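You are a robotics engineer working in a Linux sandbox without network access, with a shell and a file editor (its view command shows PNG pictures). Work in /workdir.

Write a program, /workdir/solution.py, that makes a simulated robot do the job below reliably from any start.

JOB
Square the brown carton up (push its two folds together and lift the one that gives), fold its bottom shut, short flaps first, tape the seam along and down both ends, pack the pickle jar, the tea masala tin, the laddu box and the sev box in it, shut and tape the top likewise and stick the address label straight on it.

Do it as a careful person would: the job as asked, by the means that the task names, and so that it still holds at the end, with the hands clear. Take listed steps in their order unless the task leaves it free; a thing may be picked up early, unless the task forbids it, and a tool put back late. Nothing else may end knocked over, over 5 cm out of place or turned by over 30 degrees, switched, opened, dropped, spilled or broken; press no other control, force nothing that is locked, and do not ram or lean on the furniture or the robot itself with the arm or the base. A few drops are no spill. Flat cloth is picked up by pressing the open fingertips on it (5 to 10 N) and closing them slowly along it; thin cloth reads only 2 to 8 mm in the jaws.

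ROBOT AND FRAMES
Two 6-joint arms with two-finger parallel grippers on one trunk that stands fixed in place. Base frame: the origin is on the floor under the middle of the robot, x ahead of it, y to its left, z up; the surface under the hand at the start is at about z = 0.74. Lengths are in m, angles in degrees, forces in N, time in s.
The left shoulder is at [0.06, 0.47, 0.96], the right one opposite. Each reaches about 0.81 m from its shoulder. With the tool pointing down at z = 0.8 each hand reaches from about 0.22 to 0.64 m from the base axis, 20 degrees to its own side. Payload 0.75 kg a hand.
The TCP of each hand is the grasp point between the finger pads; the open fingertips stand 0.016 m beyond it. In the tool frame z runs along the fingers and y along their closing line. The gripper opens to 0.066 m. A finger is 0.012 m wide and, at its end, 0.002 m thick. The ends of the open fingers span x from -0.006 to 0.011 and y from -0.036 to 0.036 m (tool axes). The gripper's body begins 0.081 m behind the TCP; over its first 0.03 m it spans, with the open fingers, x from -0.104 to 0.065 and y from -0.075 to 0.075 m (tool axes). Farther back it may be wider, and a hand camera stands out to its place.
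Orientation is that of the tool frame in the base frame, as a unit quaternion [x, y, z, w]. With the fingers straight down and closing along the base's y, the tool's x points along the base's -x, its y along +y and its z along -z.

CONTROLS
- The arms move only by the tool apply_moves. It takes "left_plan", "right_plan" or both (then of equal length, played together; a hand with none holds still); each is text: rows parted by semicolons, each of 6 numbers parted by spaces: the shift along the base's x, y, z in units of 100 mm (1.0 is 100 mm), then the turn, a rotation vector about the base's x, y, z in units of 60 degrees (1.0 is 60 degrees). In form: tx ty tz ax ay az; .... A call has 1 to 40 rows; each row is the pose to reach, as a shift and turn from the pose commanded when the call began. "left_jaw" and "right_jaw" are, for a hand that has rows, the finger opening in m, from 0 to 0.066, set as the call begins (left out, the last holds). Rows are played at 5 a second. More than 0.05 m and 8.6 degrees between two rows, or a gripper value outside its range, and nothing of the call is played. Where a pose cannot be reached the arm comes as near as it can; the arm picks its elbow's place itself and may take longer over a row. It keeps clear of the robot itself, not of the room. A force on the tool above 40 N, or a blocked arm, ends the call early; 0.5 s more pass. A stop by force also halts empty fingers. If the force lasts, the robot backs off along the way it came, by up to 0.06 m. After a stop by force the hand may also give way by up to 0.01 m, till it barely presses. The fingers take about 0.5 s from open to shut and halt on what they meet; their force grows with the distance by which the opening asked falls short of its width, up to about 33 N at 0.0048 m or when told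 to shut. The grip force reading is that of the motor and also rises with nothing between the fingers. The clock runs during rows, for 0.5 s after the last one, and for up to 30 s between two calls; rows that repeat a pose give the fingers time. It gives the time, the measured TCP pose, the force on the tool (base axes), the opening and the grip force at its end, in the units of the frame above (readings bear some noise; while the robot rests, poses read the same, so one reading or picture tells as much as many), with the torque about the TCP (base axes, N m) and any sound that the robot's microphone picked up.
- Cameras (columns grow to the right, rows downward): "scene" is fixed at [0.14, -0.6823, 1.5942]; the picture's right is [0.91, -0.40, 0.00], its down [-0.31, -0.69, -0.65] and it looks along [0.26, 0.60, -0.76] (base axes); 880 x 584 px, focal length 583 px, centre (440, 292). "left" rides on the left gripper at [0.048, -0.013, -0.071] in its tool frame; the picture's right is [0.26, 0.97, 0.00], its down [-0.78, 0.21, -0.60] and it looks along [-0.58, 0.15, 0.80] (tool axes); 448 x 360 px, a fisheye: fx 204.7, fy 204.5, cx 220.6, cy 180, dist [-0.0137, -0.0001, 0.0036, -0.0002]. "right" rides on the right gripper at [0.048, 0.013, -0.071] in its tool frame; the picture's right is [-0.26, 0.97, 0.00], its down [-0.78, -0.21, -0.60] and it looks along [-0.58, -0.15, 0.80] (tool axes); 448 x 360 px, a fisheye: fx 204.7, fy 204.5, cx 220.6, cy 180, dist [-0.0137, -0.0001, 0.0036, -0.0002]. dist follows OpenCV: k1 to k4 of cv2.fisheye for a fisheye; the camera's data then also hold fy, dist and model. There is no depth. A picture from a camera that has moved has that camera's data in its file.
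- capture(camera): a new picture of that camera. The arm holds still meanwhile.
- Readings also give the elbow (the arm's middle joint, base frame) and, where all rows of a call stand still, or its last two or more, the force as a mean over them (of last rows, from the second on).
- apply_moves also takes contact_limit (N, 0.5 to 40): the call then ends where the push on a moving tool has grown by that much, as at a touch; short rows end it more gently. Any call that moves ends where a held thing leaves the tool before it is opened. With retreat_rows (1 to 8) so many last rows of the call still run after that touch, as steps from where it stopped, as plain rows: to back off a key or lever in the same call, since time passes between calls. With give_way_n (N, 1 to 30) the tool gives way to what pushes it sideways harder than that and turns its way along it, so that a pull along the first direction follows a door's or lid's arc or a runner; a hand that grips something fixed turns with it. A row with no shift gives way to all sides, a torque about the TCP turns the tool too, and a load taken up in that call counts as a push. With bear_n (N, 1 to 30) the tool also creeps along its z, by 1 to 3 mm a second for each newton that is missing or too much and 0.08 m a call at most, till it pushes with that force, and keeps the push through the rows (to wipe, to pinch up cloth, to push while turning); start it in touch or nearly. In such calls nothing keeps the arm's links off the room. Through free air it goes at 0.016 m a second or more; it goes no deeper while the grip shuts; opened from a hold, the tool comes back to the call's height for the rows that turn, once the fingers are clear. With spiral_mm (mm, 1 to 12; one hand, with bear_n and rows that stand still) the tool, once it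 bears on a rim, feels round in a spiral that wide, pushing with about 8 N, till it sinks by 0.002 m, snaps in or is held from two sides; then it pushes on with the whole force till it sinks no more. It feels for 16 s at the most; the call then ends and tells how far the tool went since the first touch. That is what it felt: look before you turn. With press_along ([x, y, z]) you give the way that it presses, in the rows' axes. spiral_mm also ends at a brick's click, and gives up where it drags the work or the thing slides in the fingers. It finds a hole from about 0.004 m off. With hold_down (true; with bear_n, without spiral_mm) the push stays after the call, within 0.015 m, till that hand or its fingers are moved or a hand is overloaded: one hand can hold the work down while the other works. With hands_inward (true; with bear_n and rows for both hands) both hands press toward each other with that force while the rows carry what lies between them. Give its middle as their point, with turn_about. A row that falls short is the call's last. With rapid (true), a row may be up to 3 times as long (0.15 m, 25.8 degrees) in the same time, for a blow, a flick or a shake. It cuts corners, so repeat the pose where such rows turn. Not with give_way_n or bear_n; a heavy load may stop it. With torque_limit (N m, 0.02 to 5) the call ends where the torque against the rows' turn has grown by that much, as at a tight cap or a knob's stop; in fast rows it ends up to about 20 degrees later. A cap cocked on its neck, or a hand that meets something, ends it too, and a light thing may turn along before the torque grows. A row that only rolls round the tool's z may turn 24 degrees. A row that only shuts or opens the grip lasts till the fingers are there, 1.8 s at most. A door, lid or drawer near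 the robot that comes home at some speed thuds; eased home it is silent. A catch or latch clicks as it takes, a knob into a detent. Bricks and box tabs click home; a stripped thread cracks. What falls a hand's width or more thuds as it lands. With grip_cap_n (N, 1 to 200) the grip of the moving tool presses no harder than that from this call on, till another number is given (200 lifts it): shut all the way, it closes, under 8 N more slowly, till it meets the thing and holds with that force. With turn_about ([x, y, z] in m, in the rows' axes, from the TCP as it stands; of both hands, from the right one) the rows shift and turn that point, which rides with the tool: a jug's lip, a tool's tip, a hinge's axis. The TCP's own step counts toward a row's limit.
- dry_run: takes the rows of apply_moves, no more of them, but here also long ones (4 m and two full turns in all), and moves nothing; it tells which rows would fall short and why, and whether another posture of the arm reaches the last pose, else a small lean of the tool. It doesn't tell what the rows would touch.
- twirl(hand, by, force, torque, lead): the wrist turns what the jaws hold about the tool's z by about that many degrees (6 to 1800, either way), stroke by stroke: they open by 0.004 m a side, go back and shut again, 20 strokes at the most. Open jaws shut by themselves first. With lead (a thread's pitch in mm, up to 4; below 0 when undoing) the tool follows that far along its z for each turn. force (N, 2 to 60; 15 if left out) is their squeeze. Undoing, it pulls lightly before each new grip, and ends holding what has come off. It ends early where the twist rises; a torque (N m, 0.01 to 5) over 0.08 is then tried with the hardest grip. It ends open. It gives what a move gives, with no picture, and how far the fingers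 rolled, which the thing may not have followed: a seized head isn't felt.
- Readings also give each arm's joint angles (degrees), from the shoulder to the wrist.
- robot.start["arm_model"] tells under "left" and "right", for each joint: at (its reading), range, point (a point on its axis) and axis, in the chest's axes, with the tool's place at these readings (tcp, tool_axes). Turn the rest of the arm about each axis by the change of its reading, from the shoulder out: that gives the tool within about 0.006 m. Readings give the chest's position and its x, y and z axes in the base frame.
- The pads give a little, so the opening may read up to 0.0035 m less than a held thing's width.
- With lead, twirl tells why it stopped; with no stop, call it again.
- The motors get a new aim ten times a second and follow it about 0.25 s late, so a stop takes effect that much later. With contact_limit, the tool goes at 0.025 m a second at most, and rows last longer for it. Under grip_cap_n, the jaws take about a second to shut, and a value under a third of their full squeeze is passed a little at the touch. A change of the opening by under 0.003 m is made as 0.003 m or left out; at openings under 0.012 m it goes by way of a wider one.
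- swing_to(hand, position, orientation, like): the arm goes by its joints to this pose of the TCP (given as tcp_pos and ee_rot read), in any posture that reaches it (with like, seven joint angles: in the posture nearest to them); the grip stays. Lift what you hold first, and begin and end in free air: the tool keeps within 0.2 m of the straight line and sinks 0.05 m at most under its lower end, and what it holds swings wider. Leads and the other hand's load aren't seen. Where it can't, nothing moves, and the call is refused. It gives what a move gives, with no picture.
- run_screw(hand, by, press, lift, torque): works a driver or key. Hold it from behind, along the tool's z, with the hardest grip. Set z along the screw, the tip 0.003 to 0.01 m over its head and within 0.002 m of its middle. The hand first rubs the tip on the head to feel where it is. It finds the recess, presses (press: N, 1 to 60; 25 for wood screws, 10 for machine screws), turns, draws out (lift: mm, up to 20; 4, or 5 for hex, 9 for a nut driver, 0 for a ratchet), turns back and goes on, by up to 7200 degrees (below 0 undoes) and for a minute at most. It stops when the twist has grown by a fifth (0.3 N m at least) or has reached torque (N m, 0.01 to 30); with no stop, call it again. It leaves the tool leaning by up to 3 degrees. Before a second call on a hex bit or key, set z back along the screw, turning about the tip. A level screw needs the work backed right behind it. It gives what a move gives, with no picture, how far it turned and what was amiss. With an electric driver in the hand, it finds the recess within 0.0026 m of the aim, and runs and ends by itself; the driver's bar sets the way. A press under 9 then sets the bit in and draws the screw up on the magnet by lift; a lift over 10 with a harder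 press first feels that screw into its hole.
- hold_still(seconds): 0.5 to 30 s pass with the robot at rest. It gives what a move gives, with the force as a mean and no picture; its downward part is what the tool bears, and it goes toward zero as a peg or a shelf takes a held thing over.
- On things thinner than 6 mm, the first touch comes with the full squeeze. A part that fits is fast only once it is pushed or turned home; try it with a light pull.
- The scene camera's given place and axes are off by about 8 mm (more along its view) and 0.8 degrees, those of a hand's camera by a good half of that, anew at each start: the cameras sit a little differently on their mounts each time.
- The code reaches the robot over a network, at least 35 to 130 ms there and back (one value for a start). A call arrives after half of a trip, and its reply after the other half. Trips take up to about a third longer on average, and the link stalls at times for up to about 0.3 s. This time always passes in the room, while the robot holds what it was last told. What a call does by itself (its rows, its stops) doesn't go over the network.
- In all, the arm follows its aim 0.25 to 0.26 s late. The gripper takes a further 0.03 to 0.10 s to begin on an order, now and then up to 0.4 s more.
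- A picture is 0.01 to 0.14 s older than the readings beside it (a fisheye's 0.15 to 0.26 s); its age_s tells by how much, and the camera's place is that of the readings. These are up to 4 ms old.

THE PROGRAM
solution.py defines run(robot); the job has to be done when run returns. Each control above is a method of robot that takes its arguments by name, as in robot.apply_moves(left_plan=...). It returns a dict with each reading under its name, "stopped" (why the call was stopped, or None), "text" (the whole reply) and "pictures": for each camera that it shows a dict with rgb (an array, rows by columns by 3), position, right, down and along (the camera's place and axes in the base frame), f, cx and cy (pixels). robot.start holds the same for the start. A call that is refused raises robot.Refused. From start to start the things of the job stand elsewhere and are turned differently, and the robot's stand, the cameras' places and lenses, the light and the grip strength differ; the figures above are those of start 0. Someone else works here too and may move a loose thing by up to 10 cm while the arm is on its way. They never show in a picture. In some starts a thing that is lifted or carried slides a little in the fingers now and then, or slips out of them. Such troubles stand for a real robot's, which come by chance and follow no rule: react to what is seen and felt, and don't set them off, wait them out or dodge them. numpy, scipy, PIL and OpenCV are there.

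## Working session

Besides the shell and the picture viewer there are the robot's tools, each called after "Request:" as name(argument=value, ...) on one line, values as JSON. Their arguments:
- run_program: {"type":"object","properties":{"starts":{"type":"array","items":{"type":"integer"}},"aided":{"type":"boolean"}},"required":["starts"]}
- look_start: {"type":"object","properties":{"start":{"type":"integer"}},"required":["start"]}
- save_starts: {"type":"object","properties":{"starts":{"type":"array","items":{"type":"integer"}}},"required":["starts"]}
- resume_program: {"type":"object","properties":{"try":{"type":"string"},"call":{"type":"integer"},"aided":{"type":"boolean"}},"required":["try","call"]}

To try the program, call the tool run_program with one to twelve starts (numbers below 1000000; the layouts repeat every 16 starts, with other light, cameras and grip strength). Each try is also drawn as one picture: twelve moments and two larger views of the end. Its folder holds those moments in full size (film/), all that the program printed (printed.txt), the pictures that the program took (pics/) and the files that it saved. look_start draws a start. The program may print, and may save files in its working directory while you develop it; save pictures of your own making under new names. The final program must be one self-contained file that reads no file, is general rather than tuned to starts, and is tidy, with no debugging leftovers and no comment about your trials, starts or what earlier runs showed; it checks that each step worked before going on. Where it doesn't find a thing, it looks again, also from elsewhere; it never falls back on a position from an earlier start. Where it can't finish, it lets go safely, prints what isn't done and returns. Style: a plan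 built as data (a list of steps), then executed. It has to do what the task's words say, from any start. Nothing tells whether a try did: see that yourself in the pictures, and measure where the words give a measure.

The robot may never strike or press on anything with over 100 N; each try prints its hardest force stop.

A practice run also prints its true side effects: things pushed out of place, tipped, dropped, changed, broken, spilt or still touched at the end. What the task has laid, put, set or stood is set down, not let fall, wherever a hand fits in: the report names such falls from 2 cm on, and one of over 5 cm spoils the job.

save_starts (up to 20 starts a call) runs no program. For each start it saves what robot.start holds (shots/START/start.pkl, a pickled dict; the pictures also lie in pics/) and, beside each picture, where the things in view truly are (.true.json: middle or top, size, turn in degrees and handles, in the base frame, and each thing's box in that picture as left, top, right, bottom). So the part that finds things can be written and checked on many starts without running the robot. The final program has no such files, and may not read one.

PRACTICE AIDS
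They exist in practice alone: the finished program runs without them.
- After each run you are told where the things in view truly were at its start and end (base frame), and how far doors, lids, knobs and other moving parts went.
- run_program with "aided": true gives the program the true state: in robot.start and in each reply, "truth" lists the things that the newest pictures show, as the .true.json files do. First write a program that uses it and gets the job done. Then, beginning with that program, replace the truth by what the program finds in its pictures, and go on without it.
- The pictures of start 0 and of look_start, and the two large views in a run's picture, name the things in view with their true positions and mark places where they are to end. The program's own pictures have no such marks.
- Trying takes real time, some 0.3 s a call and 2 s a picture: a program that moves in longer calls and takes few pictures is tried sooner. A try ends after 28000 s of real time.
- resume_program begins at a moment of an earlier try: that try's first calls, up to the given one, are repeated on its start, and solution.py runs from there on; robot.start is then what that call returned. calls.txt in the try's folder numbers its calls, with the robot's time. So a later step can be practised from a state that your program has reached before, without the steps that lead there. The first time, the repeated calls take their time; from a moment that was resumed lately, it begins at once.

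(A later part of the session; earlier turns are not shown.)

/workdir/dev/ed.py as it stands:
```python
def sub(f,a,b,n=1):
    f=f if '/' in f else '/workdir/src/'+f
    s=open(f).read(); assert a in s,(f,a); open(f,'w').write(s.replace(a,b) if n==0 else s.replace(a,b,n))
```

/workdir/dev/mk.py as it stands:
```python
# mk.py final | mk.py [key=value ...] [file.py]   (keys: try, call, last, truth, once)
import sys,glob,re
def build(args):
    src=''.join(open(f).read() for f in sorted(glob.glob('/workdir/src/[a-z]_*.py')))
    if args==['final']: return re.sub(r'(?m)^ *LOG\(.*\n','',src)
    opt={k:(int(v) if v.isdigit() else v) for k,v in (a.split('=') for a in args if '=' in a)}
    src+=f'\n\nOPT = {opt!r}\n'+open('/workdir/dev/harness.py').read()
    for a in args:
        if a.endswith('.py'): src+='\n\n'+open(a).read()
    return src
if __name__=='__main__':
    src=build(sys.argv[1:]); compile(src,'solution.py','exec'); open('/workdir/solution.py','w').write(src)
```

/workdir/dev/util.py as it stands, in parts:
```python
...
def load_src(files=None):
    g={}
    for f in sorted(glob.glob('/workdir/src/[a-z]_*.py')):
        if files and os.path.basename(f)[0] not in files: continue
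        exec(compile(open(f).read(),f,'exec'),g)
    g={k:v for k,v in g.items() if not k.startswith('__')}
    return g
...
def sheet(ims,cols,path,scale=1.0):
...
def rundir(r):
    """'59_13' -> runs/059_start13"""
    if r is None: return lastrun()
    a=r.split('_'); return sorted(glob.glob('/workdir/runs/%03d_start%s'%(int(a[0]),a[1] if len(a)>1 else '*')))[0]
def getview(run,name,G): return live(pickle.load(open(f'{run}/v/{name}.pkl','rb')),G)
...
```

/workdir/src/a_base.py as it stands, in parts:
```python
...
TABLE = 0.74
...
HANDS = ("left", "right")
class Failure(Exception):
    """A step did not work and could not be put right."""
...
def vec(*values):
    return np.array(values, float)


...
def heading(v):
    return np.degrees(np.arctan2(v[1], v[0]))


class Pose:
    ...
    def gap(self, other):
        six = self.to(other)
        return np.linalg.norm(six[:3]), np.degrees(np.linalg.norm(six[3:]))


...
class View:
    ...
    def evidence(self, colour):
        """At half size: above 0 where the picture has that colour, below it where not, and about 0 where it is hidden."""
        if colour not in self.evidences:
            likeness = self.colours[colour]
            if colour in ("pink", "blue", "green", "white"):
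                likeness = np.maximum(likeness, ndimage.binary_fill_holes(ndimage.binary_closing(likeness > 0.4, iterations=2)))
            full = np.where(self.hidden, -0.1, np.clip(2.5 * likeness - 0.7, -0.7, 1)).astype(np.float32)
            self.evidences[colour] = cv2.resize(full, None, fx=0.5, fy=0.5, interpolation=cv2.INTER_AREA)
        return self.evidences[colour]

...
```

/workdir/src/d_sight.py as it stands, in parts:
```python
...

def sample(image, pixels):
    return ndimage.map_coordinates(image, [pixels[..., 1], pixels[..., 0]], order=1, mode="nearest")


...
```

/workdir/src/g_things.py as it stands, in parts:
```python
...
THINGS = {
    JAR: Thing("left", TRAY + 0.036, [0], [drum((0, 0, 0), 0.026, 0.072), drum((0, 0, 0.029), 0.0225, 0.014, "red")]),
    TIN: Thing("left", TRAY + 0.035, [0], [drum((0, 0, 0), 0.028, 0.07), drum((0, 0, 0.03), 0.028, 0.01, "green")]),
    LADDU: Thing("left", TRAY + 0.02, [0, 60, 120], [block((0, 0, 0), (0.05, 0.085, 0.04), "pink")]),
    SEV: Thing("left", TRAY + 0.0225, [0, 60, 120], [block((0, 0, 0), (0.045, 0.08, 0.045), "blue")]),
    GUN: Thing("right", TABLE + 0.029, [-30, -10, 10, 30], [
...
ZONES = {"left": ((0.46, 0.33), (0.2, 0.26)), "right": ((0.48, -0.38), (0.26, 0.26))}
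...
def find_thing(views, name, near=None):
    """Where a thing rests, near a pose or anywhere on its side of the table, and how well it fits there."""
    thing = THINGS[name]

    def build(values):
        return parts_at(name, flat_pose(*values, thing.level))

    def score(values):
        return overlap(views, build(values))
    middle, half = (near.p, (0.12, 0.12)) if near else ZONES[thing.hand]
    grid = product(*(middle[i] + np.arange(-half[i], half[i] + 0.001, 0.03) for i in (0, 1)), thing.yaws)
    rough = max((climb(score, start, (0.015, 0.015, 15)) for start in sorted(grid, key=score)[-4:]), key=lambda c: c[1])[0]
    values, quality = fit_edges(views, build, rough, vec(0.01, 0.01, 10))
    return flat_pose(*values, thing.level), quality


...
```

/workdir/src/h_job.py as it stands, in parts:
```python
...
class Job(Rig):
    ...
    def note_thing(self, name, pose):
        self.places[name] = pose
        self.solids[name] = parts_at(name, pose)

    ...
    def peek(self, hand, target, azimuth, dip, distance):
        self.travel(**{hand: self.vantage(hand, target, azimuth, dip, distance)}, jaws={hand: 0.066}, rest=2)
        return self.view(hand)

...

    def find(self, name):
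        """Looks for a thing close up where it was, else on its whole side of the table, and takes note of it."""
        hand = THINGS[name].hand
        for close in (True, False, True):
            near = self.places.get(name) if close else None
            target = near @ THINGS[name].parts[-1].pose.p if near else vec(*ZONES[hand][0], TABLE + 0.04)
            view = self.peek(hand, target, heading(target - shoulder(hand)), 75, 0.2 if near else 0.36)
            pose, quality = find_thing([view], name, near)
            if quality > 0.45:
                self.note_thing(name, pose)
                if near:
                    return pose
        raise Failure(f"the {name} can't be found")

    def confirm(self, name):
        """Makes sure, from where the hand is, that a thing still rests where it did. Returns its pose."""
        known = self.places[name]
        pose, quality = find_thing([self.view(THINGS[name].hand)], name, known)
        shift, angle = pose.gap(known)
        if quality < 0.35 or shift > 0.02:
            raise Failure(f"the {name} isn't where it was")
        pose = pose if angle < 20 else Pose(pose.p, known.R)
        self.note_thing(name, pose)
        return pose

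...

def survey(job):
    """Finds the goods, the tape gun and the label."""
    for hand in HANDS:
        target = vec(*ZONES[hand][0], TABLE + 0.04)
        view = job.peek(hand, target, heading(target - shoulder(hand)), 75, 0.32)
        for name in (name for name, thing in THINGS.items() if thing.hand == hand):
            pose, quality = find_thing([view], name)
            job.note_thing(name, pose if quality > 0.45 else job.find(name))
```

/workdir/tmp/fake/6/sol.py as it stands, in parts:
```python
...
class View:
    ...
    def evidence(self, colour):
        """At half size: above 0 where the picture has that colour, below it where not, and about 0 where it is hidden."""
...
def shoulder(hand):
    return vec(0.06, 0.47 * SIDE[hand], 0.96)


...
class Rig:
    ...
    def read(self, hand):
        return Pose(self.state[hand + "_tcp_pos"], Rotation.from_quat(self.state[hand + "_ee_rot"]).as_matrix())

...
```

View /workdir/tmp/a.png

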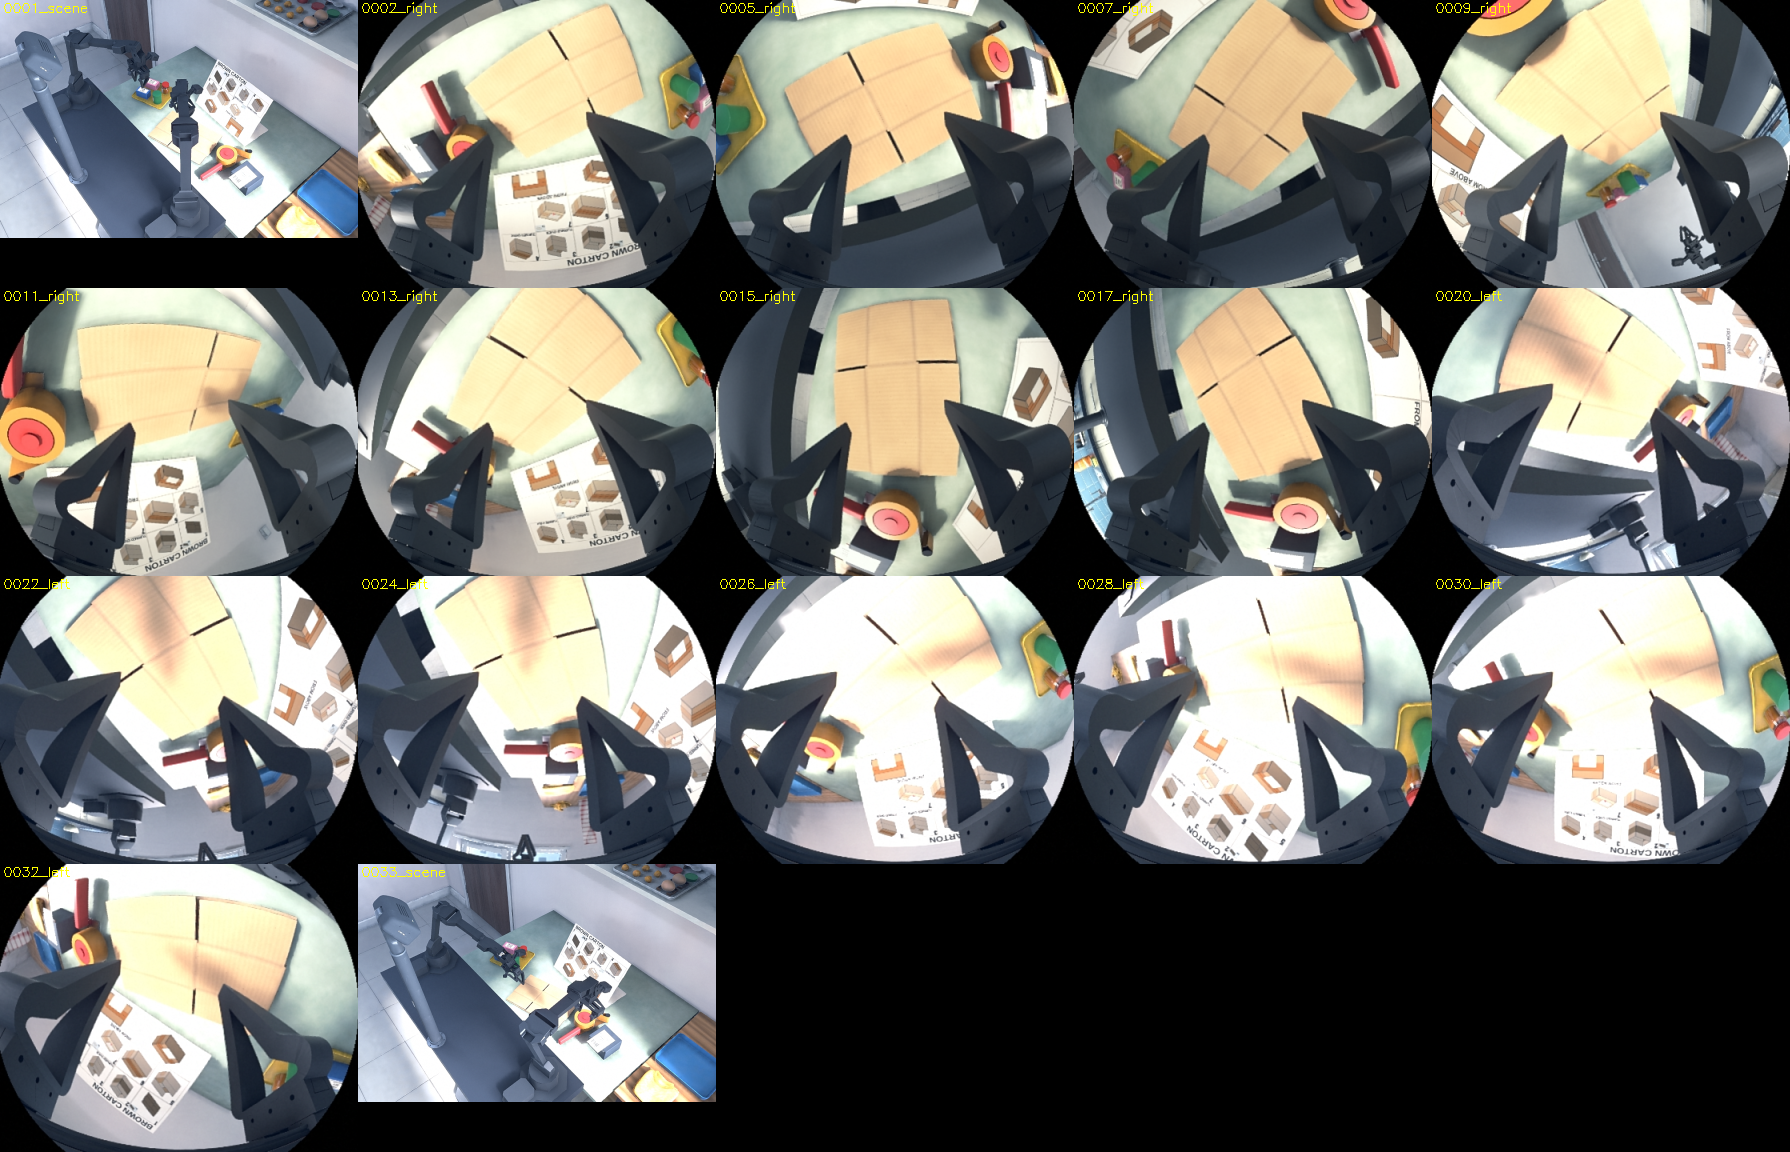

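View /workdir/tmp/b.png

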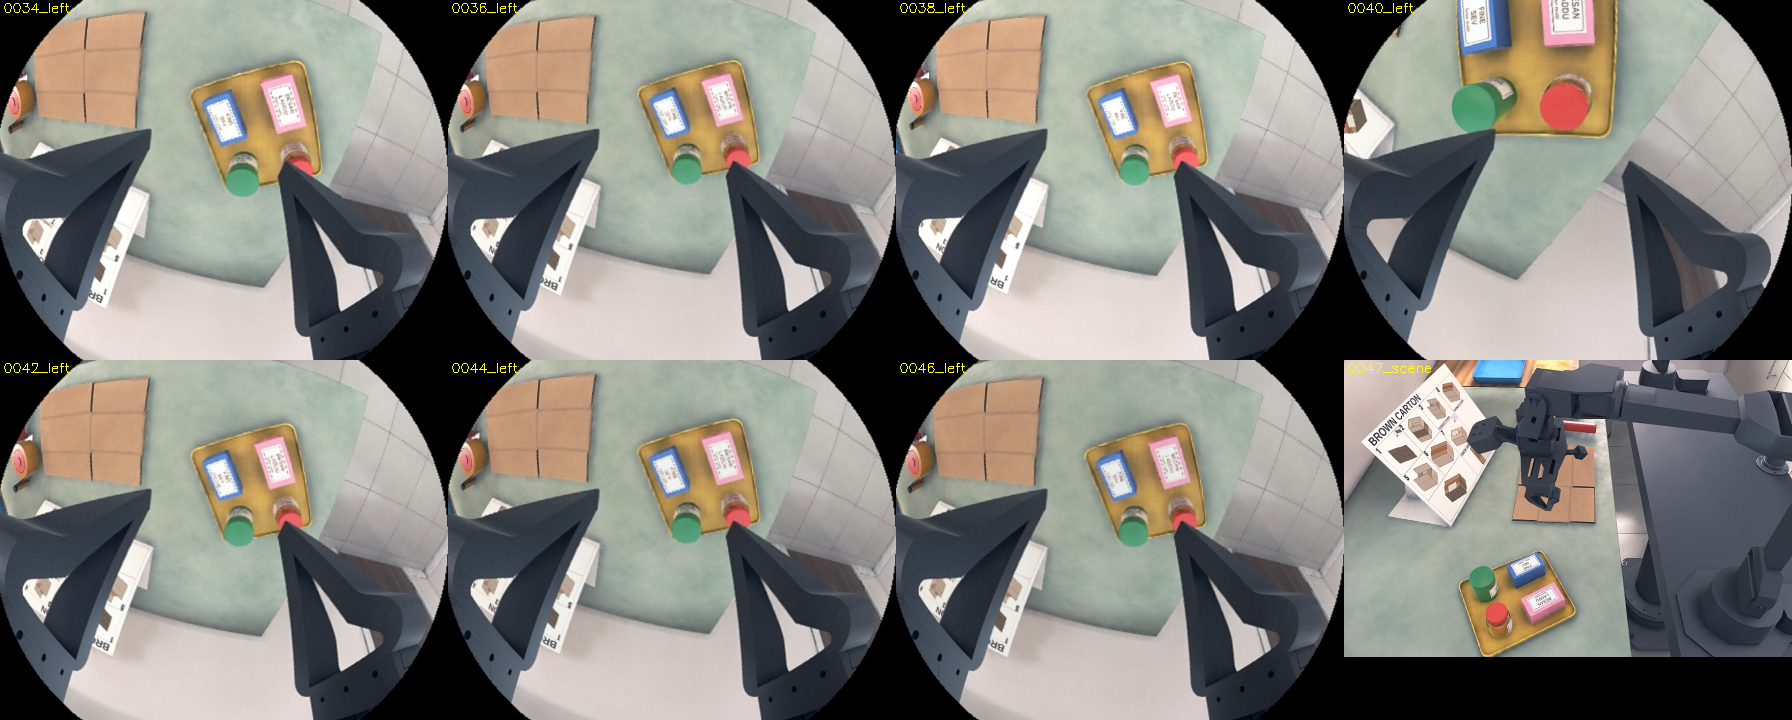

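```bash
cd /workdir/dev; cat > t_col.py <<'E'
from util import *
G=load_src('abcdefg'); globals().update(G)
ims=[]
for a in sys.argv[2:]:
    r,n=a.split('/'); v=getview(rundir(r),n,G)
    im=v.rgb.copy(); h=v.hidden>0; im[h]=(im[h]*0.6+np.array([60,0,60])).astype(np.uint8); ims.append(im)
    for c in sys.argv[1].split(','): ims.append(cv2.resize(((v.evidence(c)+0.7)*150).astype(np.uint8),None,fx=2,fy=2))
sheet(ims,1+len(sys.argv[1].split(',')),'/workdir/tmp/a.png',0.8)
E
python3 t_col.py red,green,pink,blue 59_1/0034_left 59_1/0040_left; cat ../tmp/allfake.txt
```

```text
(no output)
```

View /workdir/tmp/a.png

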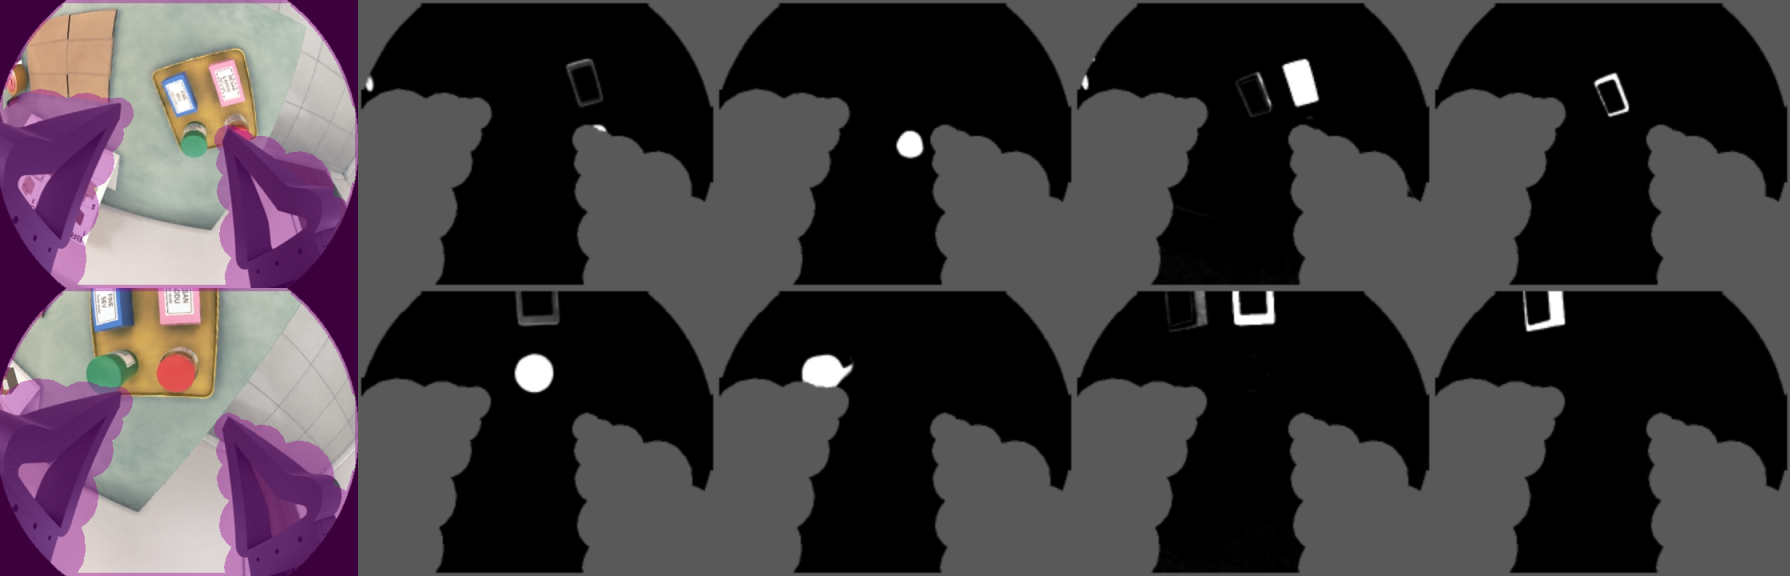

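```bash
cd /workdir/dev; python3 - <<'E'
from ed import sub
sub('a_base.py','''            if colour in ("pink", "blue", "green", "white"):
                likeness = np.maximum(likeness, ndimage.binary_fill_holes(ndimage.binary_closing(likeness > 0.4, iterations=2)))
''','''            if colour in ("pink", "blue", "white"):
                likeness = np.maximum(likeness, filled(likeness > 0.4))
''')
sub('d_sight.py','''def sample(''','''def filled(mask):
    """The mask with each of its patches filled out to its hull, so that print on a thing counts as part of it."""
    patches = cv2.morphologyEx(mask.astype(np.uint8), cv2.MORPH_CLOSE, np.ones((5, 5), np.uint8))
    for patch in cv2.findContours(patches, cv2.RETR_EXTERNAL, cv2.CHAIN_APPROX_SIMPLE)[0]:
        cv2.fillConvexPoly(patches, cv2.convexHull(patch), 1)
    return patches


def sample(''')
sub('g_things.py','half[i] + 0.001, 0.03)','half[i] + 0.001, 0.02)')
s=open('/workdir/src/h_job.py').read()
a=s.index('    def find(self'); b=s.index('    def confirm(self')
s=s[:a]+'''    def scan(self, hand):
        """Pictures that between them show a hand's side of the table."""
        targets = [vec(*ZONES[hand][0], TABLE + 0.04) + shift * X for shift in (-0.06, 0.09)]
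        return [self.peek(hand, target, heading(target - shoulder(hand)), 75, 0.3) for target in targets]

    def find(self, name):
        """Looks for a thing close up where it was, else on its whole side of the table, and takes note of it."""
        hand = THINGS[name].hand
        for dip in (75, 60, 85):
            near = self.places[name]
            target = near @ THINGS[name].parts[-1].pose.p
            pose, quality = find_thing([self.peek(hand, target, heading(target - shoulder(hand)), dip, 0.2)], name, near)
            if quality < 0.4:
                pose, quality = find_thing(self.scan(hand), name)
            if quality > 0.3:
                self.note_thing(name, pose)
                if pose.gap(near)[0] < 0.04:
                    return pose
        raise Failure(f"the {name} can't be found")

'''+s[b:]
a=s.index('def survey(job)')
s=s[:a]+'''def survey(job):
    """Finds the goods, the tape gun and the label."""
    for hand in HANDS:
        views = job.scan(hand)
        for name in (name for name, thing in THINGS.items() if thing.hand == hand):
            pose, quality = find_thing(views, name)
            job.note_thing(name, pose)
            if quality < 0.4:
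                job.find(name)
'''
open('/workdir/src/h_job.py','w').write(s)
E
cat ../tmp/allfake.txt; python3 mk.py try=059_start1 call=32 once=1 truth=1
```

```text
(no output)
```

Request:
resume_program(try="059_start1", call=32, aided=true)

```text
start 1: the program ran to its end; ended at 85 s after 24 calls; force stops 1, the hardest at 40 N; side effects: parcel back is still touched; parcel left is still touched; picture: runs/060_start1/film.png
truly, at the start (base frame, m): brown carton middle [0.427, 0.05, 0.742], turned -91.0 degrees; pickle jar middle [0.53, 0.464, 0.78], turned -54.0 degrees; brown carton inside top [0.384, 0.051, 0.813], turned -91.0 degrees; tea masala tin middle [0.576, 0.379, 0.779], turned -68.0 degrees; laddu box middle [0.44, 0.415, 0.764], turned -59.0 degrees; sev box middle [0.486, 0.33, 0.766], turned -59.0 degrees; address label middle [0.382, -0.46, 0.815], turned -82.0 degrees; brown carton back bottom flap middle [0.34, -0.088, 0.751], turned to 0.0 degrees (shut 90.0, open 0.0); brown carton front bottom flap middle [0.343, 0.052, 0.742], turned to 0.0 degrees (shut 90.0, open 0.0); brown carton back wall middle [0.424, -0.09, 0.751], turned to 178.0 degrees (shut 90.0, open 0.0); brown carton left bottom flap middle [0.347, 0.087, 0.748], turned to 0.0 degrees (shut 90.0, open 0.0); brown carton left wall middle [0.427, 0.085, 0.748], turned to 2.0 degrees (shut 90.0, open 0.0); brown carton back top flap middle [0.508, -0.091, 0.751], turned to 0.0 degrees (shut 90.0, open 0.0); brown carton front top flap middle [0.51, 0.049, 0.742], turned to 0.0 degrees (shut 90.0, open 0.0); brown carton left top flap middle [0.507, 0.084, 0.748], turned to 0.0 degrees (shut 90.0, open 0.0); yellow tray middle [0.505,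 0.395, 0.746], turned -62.0 degrees
truly, at the end (base frame, m): brown carton middle [0.439, 0.038, 0.767], turned -91.0 degrees; pickle jar middle [0.53, 0.464, 0.78], turned -54.0 degrees; brown carton inside top [0.397, 0.055, 0.836], turned -91.0 degrees; tea masala tin middle [0.576, 0.379, 0.779], turned -68.0 degrees; laddu box middle [0.44, 0.415, 0.764], turned -59.0 degrees; sev box middle [0.486, 0.33, 0.766], turned -59.0 degrees; address label middle [0.382, -0.46, 0.815], turned -82.0 degrees; brown carton left wall middle [0.44, 0.077, 0.775], turned to 11.0 degrees (shut 90.0, open 0.0); brown carton back wall middle [0.437, -0.089, 0.829], turned to 169.0 degrees (shut 90.0, open 0.0); brown carton right bottom flap middle [0.356, -0.127, 0.821], turned to -0.0 degrees (shut 90.0, open 0.0); brown carton left bottom flap middle [0.36, 0.079, 0.775], turned to 0.0 degrees (shut 90.0, open 0.0); brown carton back bottom flap middle [0.353, -0.087, 0.829], turned to 0.0 degrees (shut 90.0, open 0.0); brown carton left top flap middle [0.52, 0.076, 0.775], turned to 0.0 degrees (shut 90.0, open 0.0); brown carton front bottom flap middle [0.355, 0.039, 0.767], turned to 0.0 degrees (shut 90.0, open 0.0); brown carton back top flap middle [0.521, -0.09, 0.829], turned to 0.0 degrees (shut 90.0, open 0.0); brown carton front top flap middle [0.523, 0.036, 0.767], turned to 0.0 degrees (shut 90.0, open 0.0)
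truly, parts that move: brown carton back bottom flap turns from 90 (shut) to 0 (open) degrees: 0 at the start, 0 to 0 on the way, 0 at the end; brown carton front bottom flap turns from 90 (shut) to 0 (open) degrees: 0 at the start, 0 to 0 on the way, 0 at the end; brown carton back wall turns from 90 (shut) to 0 (open) degrees: 178 at the start, 168.1 to 178 on the way, 169 at the end; brown carton left bottom flap turns from 90 (shut) to 0 (open) degrees: 0 at the start, 0 to 0 on the way, 0 at the end; brown carton left wall turns from 90 (shut) to 0 (open) degrees: 2 at the start, 2 to 11.9 on the way, 11 at the end; brown carton back top flap turns from 90 (shut) to 0 (open) degrees: 0 at the start, 0 to 0 on the way, 0 at the end; brown carton front top flap turns from 90 (shut) to 0 (open) degrees: 0 at the start, 0 to 0 on the way, 0 at the end; brown carton left top flap turns from 90 (shut) to 0 (open) degrees: 0 at the start, 0 to 0 on the way, 0 at the end
```

```bash
cd /workdir; grep -v "vantage" runs/060_start1/log.txt | cut -c1-200; cat tmp/allfake.txt; cd dev; python3 show.py -r 60 -c 4 -s 1
```

```text
== 1 find the other things [32] sim 49 real 0
   mv 33 ('l', [0, 1, 6, -1, 1, 0], [3, -2, 1])
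   mv 35 ('l', [1, -2, -5, 0, 0, 0], [-5, 1, -1])
  find [36] pickle jar [523. 468.] 21.0 q0.74 0.2s err [-7.  4.] 75.0
  find [36] tea masala tin [569. 386.] -1.2 q0.29 0.2s err [-7.  7.] 66.8
  find [36] laddu box [435. 421.] 123.0 q0.69 0.3s err [-5.  6.] 2.0
  find [36] sev box [483. 338.] -58.5 q0.50 0.4s err [-3.  8.] 0.5
   mv 37 ('r', [1, -2, -3, 0, 0, 0], [-3, -1, -1])
   mv 39 ('r', [1, 0, -5, 0, 1, 0], [-6, -1, -2])
  find [40] tape gun [ 592. -331.] -3.8 q0.48 1.0s err [12. 16.] 3.2
  find [40] address label [ 388. -454.] 8.3 q0.57 1.1s err [6. 6.] 0.3
== 2 square the carton up [40] sim 59 real 17
  open 0.6 [((0.0181), ((-0.015), 0, -1), ''), ((0.0184), ((-0.015), 0, -1), '')]
   mv 41 ('l', [-4, 0, 2, 0, -1, 0], [1, 1, 2]) ('r', [-2, -1, 2, -1, -1, 0], [-1, 0, 1])
  track [43] (425 -15 -90.5 th1.6 n7 f-2 l-1 r7 R90) q0.65 0.3s true (425 -20 -91.1 th2.0 n0 f0 l0 r0 R90)
   mv 44 ('l', [3, 2, -1, 0, 0, 0], [-3, 3, 2]) ('r', [0, -2, 0, 0, 0, 0], [0, 1, 1])
   mv 45 ('l', [2, 0, 6, 0, 0, 0], [-9, 10, 16]) ('r', [1, 0, 8, 0, 0, 1], [-11, -12, 18])
  level {'left': (-0.0009325394049813918), 'right': (0.000720735730999067)}
   mv 46 ('l', [-3, -1, 0, 0, 0, 0], [4, -2, -3]) ('r', [1, 3, 2, 0, 0, 0], [0, 0, -2])
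   mv 47 ('l', [0, 0, 0, 0, 0, 0], [2, -2, -2]) ('r', [0, 1, 1, 0, 0, 0], [1, 0, -1])
   mv 48 ('l', [2, 2, -1, 0, 0, 0], [2, -1, 2]) ('r', [-2, -2, -1, 0, 0, 0], [1, 1, 1])
   mv 49 ('l', [0, -2, 2, 0, 0, 0], [-3, 2, 1]) ('r', [1, 1, 0, 0, 0, 0], [-3, -3, 2])
   mv 50 ('l', [1, 0, 1, 0, 0, 0], [-5, 3, 5]) ('r', [0, 1, 0, 0, 0, 0], [-3, -3, 0])
  misses {'left': (0.001264527174110186), 'right': (0.00038449559319497784)}
   mv 51 ('l', [-1, 1, -1, 0, 0, 0], [3, -2, -2]) ('r', [-1, 1, 0, 0, 0, 0], [3, 3, -1])
   mv 52 ('l', [1, -3, 1, 0, 0, 0], [-2, 1, 2]) ('r', [1, 0, 0, 0, 0, 0], [-2, -2, 2])
   mv 53 ('l', [-1, 1, 0, 0, 0, 0], [-4, 2, 1]) ('r', [0, 0, 0, 0, 0, 0], [-3, -4, 1])
  misses {'left': (-0.0009976114328260621), 'right': (-0.00062307375323567)}
   mv 54 ('l', [7, 12, 0, 0, 0, 1], [-5, 14, 10]) ('r', [5, -11, -4, -1, 0, 0], [0, -10, -1])
  opened -0.006260341939271019 -0.0029619702951469984
  [55] stopped: stopped in row 9 (left hand): the force on the tool passed its limit at 40 N (the readings are from after the stop); the commanded pose is now the measured one
!! [55] attempt 0 Failure('a move was stopped: stopped in row 9 (left hand): the force on the tool passed its limit at 40 N (the readings are from after the stop); the commanded pose is now the measur
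STOPPED at 2 square the carton up
/workdir/runs/060_start1 7
```

View /workdir/tmp/a.png

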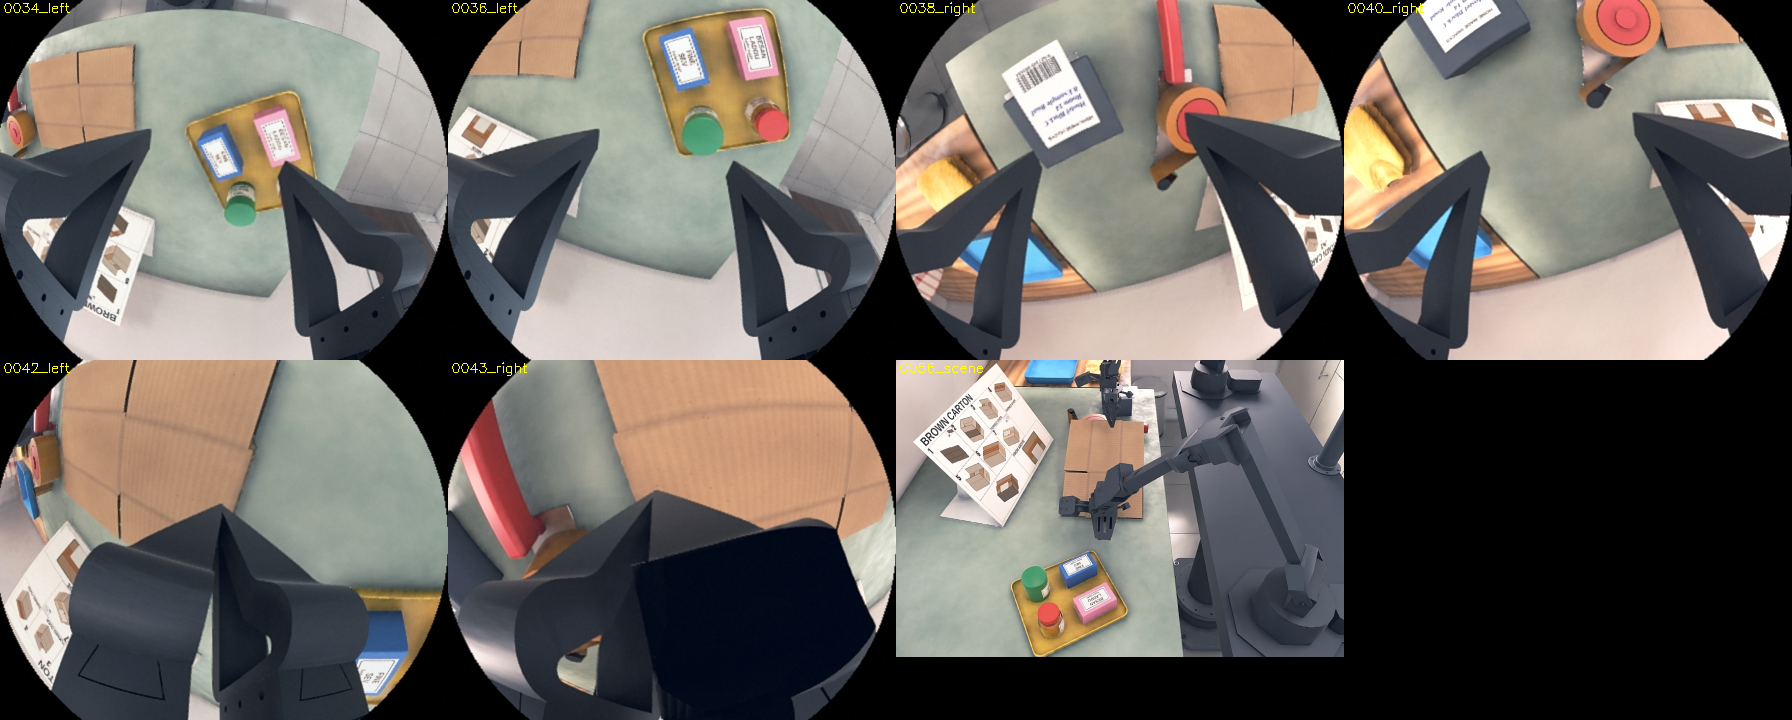

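```bash
cd /workdir; ls old/dev2 | tr '\n' ' '; cat old/dev2/e_7.py old/dev2/e_8.py old/dev2/e_9.py 2>/dev/null | cut -c1-230; for r in 026 027 028; do echo $r; cut -c1-250 runs/${r}_start*/log.txt | tail -22; done
```

```text
an_col.py an_hug.py an_lab.py an_leaf.py an_ov.py an_z.py calfit.py calfit2.py calfit3.py calfit4.py chk.py dbg_route.py e_1.py e_10.py e_11.py e_12.py e_13.py e_14.py e_15.py e_16.py e_17.py e_18.py e_19.py e_2.py e_20.py e_21.py e_22.py e_23.py e_24.py e_25.py e_26.py e_27.py e_28.py e_29.py e_3.py e_30.py e_31.py e_4.py e_5.py e_6.py e_7.py e_8.py e_9.py e_cal.py e_ctl.py fake.py fric.py fric2.py fric3.py gunlib.py handshape.py harness.py lay.py lib1.py map1.py map2.py def tip_pose(C,u,z,lean,offset,v=0.0,sway=0.0):
    """closing along u; lean>0 puts the hand toward +u; the tip point at `offset` along +u of the tool is at (u,z)."""
    R=C.R@turn(X,sway)@turn(Y,lean); T=tool(C@vec(u,v,z),R@-Z,R@-X)
    return T.shifted(T.R@vec(0,offset,-0.016))
def cs(a): return np.cos(np.radians(a)),np.sin(np.radians(a))
def run(robot):
    robot=Spy(robot); rig=Rig(robot); S=load_state(rig); C=S['C']
    def tips(w=0.033): LOG('   tips',((C.inv()@(rig.pose('left')@vec(0,-0.002,0.016)))*1000).round(1),((C.inv()@(rig.pose('right')@vec(0,-w,0.016)))*1000).round(1))
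    C=C@Pose((0.0045,0,0)); bias=np.zeros(2)
    def left(du,z): return tip_pose(C,-0.175+du,0.0036+z+bias[0],-30,0.002)
    def hook(th,sq,lift):
        c,s=cs(th); F=vec(0.21+0.14*c,0.14*s); F=F-sq*unit(F)
        return tip_pose(C,-0.175+F[0],0.004+F[1]+lift+bias[1],6,0.033)
    def tip(h): return C.inv()@(rig.pose(h)@vec(0,-0.002 if h=='left' else -0.033,0.016))
    rig.move(left=left(-0.015,0.07),right=hook(2,-0.015,0.07),by_joints=True,jaws={'left':0,'right':0.066})
    for k in range(4):
        rig.move(left=left(-0.02,0.008),right=hook(2,-0.02,0.008),speed=0.06,rest=1)
        rig.move(left=left(-0.01,0.002),right=hook(2,-0.01,0.002),speed=0.03,rest=1)
        rig.move(left=left(-0.002,0.0),right=hook(2,-0.002,0),speed=0.03,rest=1,free=False); tips()
        e=vec(tip('left')[2]-0.0036,tip('right')[2]-0.009)
        if np.abs(e).max()<0.001: break
        bias-=0.8*e
    BOX(rig,'touch')
    save_state(robot,rig=rig,C=C,bias=bias)
    for part in (((2,0.004,0.002,0.004),(4,0.008,0.008,0.008),(6,0.012,0.008,0.01)),((12,0.013,0.003,0.011),),((25,0.013,0.002,0.011),),((45,0.009,0.001,0.007),(60,0.006,0,0.005),(75,0.004,0,0.004))):
        rig.move(left=[left(p[3],0.0) for p in part],right=[hook(*p[:3]) for p in part],speed=0.03,rest=1,free=False); tips(); B,th,_=BOX(rig)
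    if th<30: return
    rig.move(right=[hook(65,0.003,0),hook(52,0,0),hook(48,-0.01,0.015)],speed=0.05,rest=1); B,th,_=BOX(rig,'rest')
    save_state(robot,rig=rig,C=C)
    A0=(C.inv()@B.p)[0]-0.105-0.07*cs(th)[0]; Lu=A0+0.065*cs(th)[0]-0.004*cs(th)[1]
    def pair(t,sq):
        c,s=cs(t); L=vec(Lu,0.004+0.065*s+0.004*c); A=Lu-0.065*c+0.004*s
        K=vec(A+0.21+0.14*c+0.004*(1+c)/s,0.008+0.14*s); O=K-0.035*0.707/s*vec(c,s); d=unit(K-L)
        L=L+sq*vec(1,0); O=O-sq*d
        return tip_pose(C,*L,-np.interp(t,[55,110],[45,62]),0.002),tip_pose(C,*O,45,0.0175)
    def go(part,**k):
        P=[pair(*x) for x in part]; return rig.move(left=[p[0] for p in P],right=[p[1] for p in P],**k)
    go([(th,-0.02)],jaws={'right':0.035},speed=0.08,rest=1)
    for goal in (100,106,112):
        go([(th,0.002)]+[(t,0.004) for t in np.linspace(th+3,goal,6)],speed=0.04,rest=2,free=False); tips(0.0175); BOX(rig,f'push {goal}')
        go([(goal-11,0.002),(goal-22,0),(goal-22,-0.012)],speed=0.04,rest=2); B,th,_=BOX(rig,'rest')
    save_state(robot,rig=rig,C=C,B=B)
def run(robot):
    robot=Spy(robot); rig=Rig(robot); S=load_state(rig); C=S['C']
    BOX(rig,'start')
    R=rig.goal('right'); u=C.R[:,0]
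    for du,dz in ((0.02,0.008),(0.04,0.014),(0.06,0.02),(0.08,0.025),(0.12,0.04)):
        rig.move(right=R.shifted(u*du+Z*dz),speed=0.05,rest=1); BOX(rig,f'back {du}')
    rig.move(left=rig.goal('left').shifted(-u*0.04+Z*0.03),rest=1); BOX(rig,'left off')
    for k in range(2):
        rig.state=robot.hold_still(seconds=10); BOX(rig,'wait')
    save_state(robot,rig=rig,C=C)
exec(open('/workdir/dev/e_7.py').read().split('def run')[0])
def run(robot):
    robot=Spy(robot); rig=Rig(robot); S=load_state(rig); C=S['C']; bias=S['bias']
    def tips(w=0.033): LOG('   tips',((C.inv()@(rig.pose('left')@vec(0,-0.002,0.016)))*1000).round(1),((C.inv()@(rig.pose('right')@vec(0,-w,0.016)))*1000).round(1))
    def left(du,z): return tip_pose(C,-0.175+du,0.0036+z+bias[0],-30,0.002)
    def hook(th,sq,lift):
        c,s=cs(th); F=vec(0.21+0.14*c,0.14*s); F=F-sq*unit(F)
        return tip_pose(C,-0.175+F[0],0.004+F[1]+lift+bias[1],np.interp(th,[25,90],[6,30]),0.033)
    part=((2,0.004,0.002,0.004),(4,0.008,0.008,0.008),(6,0.012,0.008,0.01),(12,0.013,0.003,0.011),(25,0.009,0.002,0.008))
    rig.move(left=[left(p[3],0.0) for p in part],right=[hook(*p[:3]) for p in part],speed=0.03,rest=1,free=False); tips(); B,th,_=BOX(rig)
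    part=((40,0.005,0,0.004),(55,0.003,-0.001,0.002),(68,0.002,-0.003,0.001),(78,0.002,-0.006,0.001))
    rig.move(left=[left(p[3],0.0) for p in part],right=[hook(*p[:3]) for p in part],speed=0.04,rest=1,free=False); tips(); B,th,_=BOX(rig)
    save_state(robot,rig=rig,C=C,bias=bias)
    rig.move(left=[left(-0.02,0.03),left(-0.11,0.13)],speed=0.1); B,th,_=BOX(rig,'left off')
    for goal in (100,120,128):
        rig.move(right=[hook(t,0,-0.006) for t in np.linspace(th+3,goal,4)],speed=0.04,rest=2,free=False); tips(); B,th,_=BOX(rig,f'push {goal}')
    rig.move(right=[hook(t,0,0) for t in (120,110,100,90)],speed=0.04,rest=2,free=False); tips(); BOX(rig,'back')
    rig.move(right=[hook(82,0,0.003),hook(78,0,0.04)],speed=0.04,rest=2); B,th,_=BOX(rig,'rest')
    rig.state=robot.hold_still(seconds=10); B,th,_=BOX(rig,'wait')
    save_state(robot,rig=rig,C=C,B=B)
026
   tips [-176.3    2.7    1.2] [ 71.3   7.7 139.8]
  BOX  [52] p [0.4032 0.0351 0.8125] x -88.6 -0.5 z up 89.9 th 75.4 {'lt': 0.0, 'lb': 0.0, 'bb': 0.0, 'bt': 0.0, 'ft': 0.1, 'fb': 0.1}
   mv 53 ('r', [1, 0, -1, 0, 0, 0], [4, 4, -1])
  BOX rest [54] p [ 0.398  -0.01    0.7748] x -90.0 0.1 z up 90.0 th 26.3 {'lt': 0.0, 'lb': 0.0, 'bb': 0.0, 'bt': 0.0, 'ft': 0.1, 'fb': 0.7}
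== state saved at call 54  t 86.1
   mv 55 ('l', [1, 4, -1, 0, 0, 0], [2, 0, -1]) ('r', [-2, 0, 2, 0, 0, -1], [1, 0, 2])
   mv 56 ('l', [-1, -2, -1, 0, 0, 0], [0, 0, 1]) ('r', [3, 1, -2, 0, 0, 0], [-3, -2, 0])
   tips [-106.3   -1.3   66.6] [ 91.5   3.  117.6]
  BOX push 100 [57] p [ 0.4062 -0.0759  0.77  ] x -86.7 -0.1 z up 90.0 th 21.9 {'lt': 0.0, 'bb': 0.0, 'lb': 0.0, 'bt': 0.0, 'ft': 0.1, 'fb': 0.6}
   mv 58 ('l', [-3, -3, -2, 0, 0, 0], [2, -1, -1]) ('r', [1, -1, -3, 0, 0, 0], [4, 2, -1])
  BOX rest [59] p [ 0.4062 -0.0759  0.77  ] x -86.7 -0.1 z up 90.0 th 21.9 {'bb': 0.0, 'lt': 0.0, 'lb': 0.0, 'bt': 0.0, 'ft': 0.1, 'fb': 0.6}
   mv 60 ('l', [1, 0, 1, 0, 0, 0], [0, 0, 2]) ('r', [0, 2, 1, 0, 0, 0], [-3, -3, 1])
   tips [-107.8    1.1   66.3] [ 85.7   0.6 116.9]
  BOX push 106 [61] p [ 0.4062 -0.0776  0.7603] x -86.8 -0.0 z up 90.0 th 13.9 {'lt': 0.0, 'lb': 0.0, 'bb': 0.0, 'bt': 0.0, 'ft': 0.1, 'fb': 0.6}
   mv 62 ('l', [2, -1, 0, 0, 0, 0], [3, -2, -2]) ('r', [0, 1, 2, 0, 0, 0], [3, 2, -1])
  BOX rest [63] p [ 0.4062 -0.0776  0.7603] x -86.8 -0.0 z up 90.0 th 13.9 {'lt': 0.0, 'bb': 0.0, 'lb': 0.0, 'bt': 0.0, 'ft': 0.1, 'fb': 0.6}
   mv 64 ('l', [0, 1, 0, 0, 0, 0], [0, -1, 2]) ('r', [0, 1, -1, 0, 0, 0], [-3, -3, 0])
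   tips [-108.8   -0.3   63.3] [ 81.4   0.1 110.6]
  BOX push 112 [65] p [ 0.4056 -0.0795  0.7529] x -87.1 -0.1 z up 90.0 th 7.6 {'lt': 0.0, 'lb': 0.0, 'bb': 0.0, 'bt': 0.0, 'ft': 0.1, 'fb': 0.5}
   mv 66 ('l', [-1, 1, 2, 0, 0, 0], [3, -2, -2]) ('r', [0, 1, -1, 0, 0, 0], [3, 2, -2])
  BOX rest [67] p [ 0.4056 -0.0795  0.7529] x -87.1 -0.1 z up 90.0 th 7.6 {'lt': 0.0, 'lb': 0.0, 'bb': 0.0, 'bt': 0.0, 'ft': 0.1, 'fb': 0.5}
== state saved at call 67  t 113.3
027
  BOX start [68] p [ 0.4098 -0.0159  0.8225] x -90.3 -8.3 z up 90.0 th 122.9 {'lt': 0.0, 'lb': 0.0, 'bb': 0.0, 'bt': 0.0, 'ft': 0.1, 'fb': 0.1}
   mv 69 ('r', [0, -2, 3, 0, 0, 0], [3, 2, -2])
  BOX back 0.02 [70] p [ 0.41   -0.0273  0.8259] x -89.6 -6.4 z up 89.3 th 111.4 {'lt': 0.0, 'lb': 0.0, 'bb': 0.0, 'bt': 0.0, 'ft': 0.1, 'fb': 0.1}
   mv 71 ('r', [0, 0, 0, 0, 0, 0], [4, 2, -1])
  BOX back 0.04 [72] p [ 0.4098 -0.0405  0.8146] x -90.5 1.3 z up 89.7 th 101.1 {'lb': 0.0, 'lt': 0.0, 'bb': 0.0, 'bt': 0.0, 'fb': 0.4, 'ft': 0.1}
   mv 73 ('r', [0, 1, 0, 0, 0, 0], [4, 3, -2])
  BOX back 0.06 [74] p [ 0.41   -0.0506  0.8174] x -90.0 1.9 z up 89.3 th 92.6 {'lb': 0.0, 'lt': 0.0, 'bb': 0.0, 'bt': 0.0, 'fb': 0.6, 'ft': 0.1}
   mv 75 ('r', [0, -1, 1, 0, 0, 0], [4, 3, -2])
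  BOX back 0.08 [76] p [ 0.4105 -0.0701  0.8212] x -90.1 3.7 z up 89.1 th 88.6 {'lb': 0.0, 'lt': 0.0, 'bb': 0.0, 'bt': 0.0, 'fb': 0.8, 'ft': 0.1}
   mv 77 ('r', [-1, 1, 2, 0, 0, 0], [4, 2, -1])
  BOX back 0.12 [78] p [ 0.4096 -0.1098  0.8287] x -90.2 8.0 z up 89.0 th 85.3 {'lb': 0.0, 'lt': 0.0, 'bb': 0.0, 'bt': 0.0, 'fb': 0.8, 'ft': 0.1}
   mv 79 ('l', [0, 1, 0, 1, 0, 0], [3, -2, -3])
  BOX left off [80] p [ 0.409  -0.11    0.8286] x -90.2 7.9 z up 89.1 th 85.2 {'bb': 0.0, 'bt': 0.0, 'lt': 0.0, 'lb': 0.0, 'fb': 0.8, 'ft': 0.1}
  BOX wait [82] p [ 0.408  -0.1107  0.8289] x -90.1 8.0 z up 89.1 th 84.7 {'bb': 0.0, 'bt': 0.0, 'lt': 0.0, 'lb': 0.0, 'fb': 0.8, 'ft': 0.1}
  BOX wait [84] p [ 0.4077 -0.1109  0.8297] x -90.2 8.5 z up 88.9 th 84.5 {'bb': 0.0, 'bt': 0.0, 'lt': 0.0, 'lb': 0.0, 'fb': 0.8, 'ft': 0.1}
== state saved at call 84  t 125.6
028
   mv 47 ('l', [0, 5, -2, 0, 1, 0], [3, 2, -3]) ('r', [5, 2, 9, 1, 0, -1], [-7, -9, 13])
   tips [-178.7    0.1    1.4] [ 59.6   5.1 142.5]
  BOX  [48] p [0.4016 0.0422 0.8126] x -89.1 -0.4 z up 90.2 th 79.3 {'lb': 0.0, 'lt': 0.0, 'bb': 0.0, 'bt': 0.0, 'fb': 0.1, 'ft': 0.1}
== state saved at call 48  t 80.8
   mv 49 ('l', [2, 0, 1, 0, 0, 0], [3, -1, -2])
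  BOX left off [50] p [0.4017 0.0433 0.8125] x -89.0 -0.1 z up 90.1 th 79.7 {'bb': 0.0, 'bt': 0.0, 'lt': 0.0, 'lb': 0.0, 'fb': 0.1, 'ft': 0.1}
   mv 51 ('r', [4, 4, 8, 1, -1, -1], [-3, -3, 8])
   tips [-285.2    0.9  134.5] [  6.4   3.9 143.2]
  BOX push 100 [52] p [0.4012 0.0695 0.8125] x -89.1 0.1 z up 90.0 th 101.1 {'bb': 0.0, 'bt': 0.0, 'lt': 0.0, 'lb': 0.0, 'fb': 0.1, 'ft': 0.1}
   mv 53 ('r', [1, 5, 6, 1, 0, 0], [-2, -2, 6])
   tips [-285.5    0.7  134.7] [-40.6   1.1 125.3]
  BOX push 120 [54] p [0.4008 0.093  0.803 ] x -89.0 0.0 z up 90.0 th 122.0 {'bb': 0.0, 'bt': 0.0, 'rt': 0.0, 'lt': 0.0, 'lb': 0.0, 'fb': 0.1, 'ft': 0.1}
   mv 55 ('r', [-1, 3, -1, 0, 0, 0], [-3, -2, 3])
   tips [-285.5    0.5  135. ] [-53.9  -0.7 107.7]
  BOX push 128 [56] p [0.4011 0.0938 0.7941] x -90.1 -0.0 z up 90.0 th 134.2 {'bb': 0.0, 'bt': 0.0, 'rt': 0.0, 'lb': 0.0, 'lt': 0.0, 'fb': 0.1, 'ft': 0.1}
   mv 57 ('r', [2, 2, 1, 0, 0, -1], [4, 4, 2])
   tips [-285.6    0.3  135.1] [ 32.8   1.6 144.9]
  BOX back [58] p [0.4011 0.0484 0.8135] x -90.5 0.1 z up 90.1 th 95.8 {'bb': 0.0, 'bt': 0.0, 'lb': 0.0, 'lt': 0.0, 'fb': 0.1, 'ft': 0.1}
   mv 59 ('r', [4, 1, -2, 0, 0, -1], [0, 0, -2])
  BOX rest [60] p [0.401  0.0275 0.8125] x -90.6 0.0 z up 90.1 th 78.5 {'bb': 0.0, 'bt': 0.0, 'lb': 0.0, 'lt': 0.0, 'fb': 0.1, 'ft': 0.1}
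  BOX wait [62] p [0.401  0.0275 0.8125] x -90.6 0.0 z up 90.1 th 78.5 {'bt': 0.0, 'bb': 0.0, 'lb': 0.0, 'lt': 0.0, 'ft': 0.1, 'fb': 0.1}
== state saved at call 62  t 107.4
```

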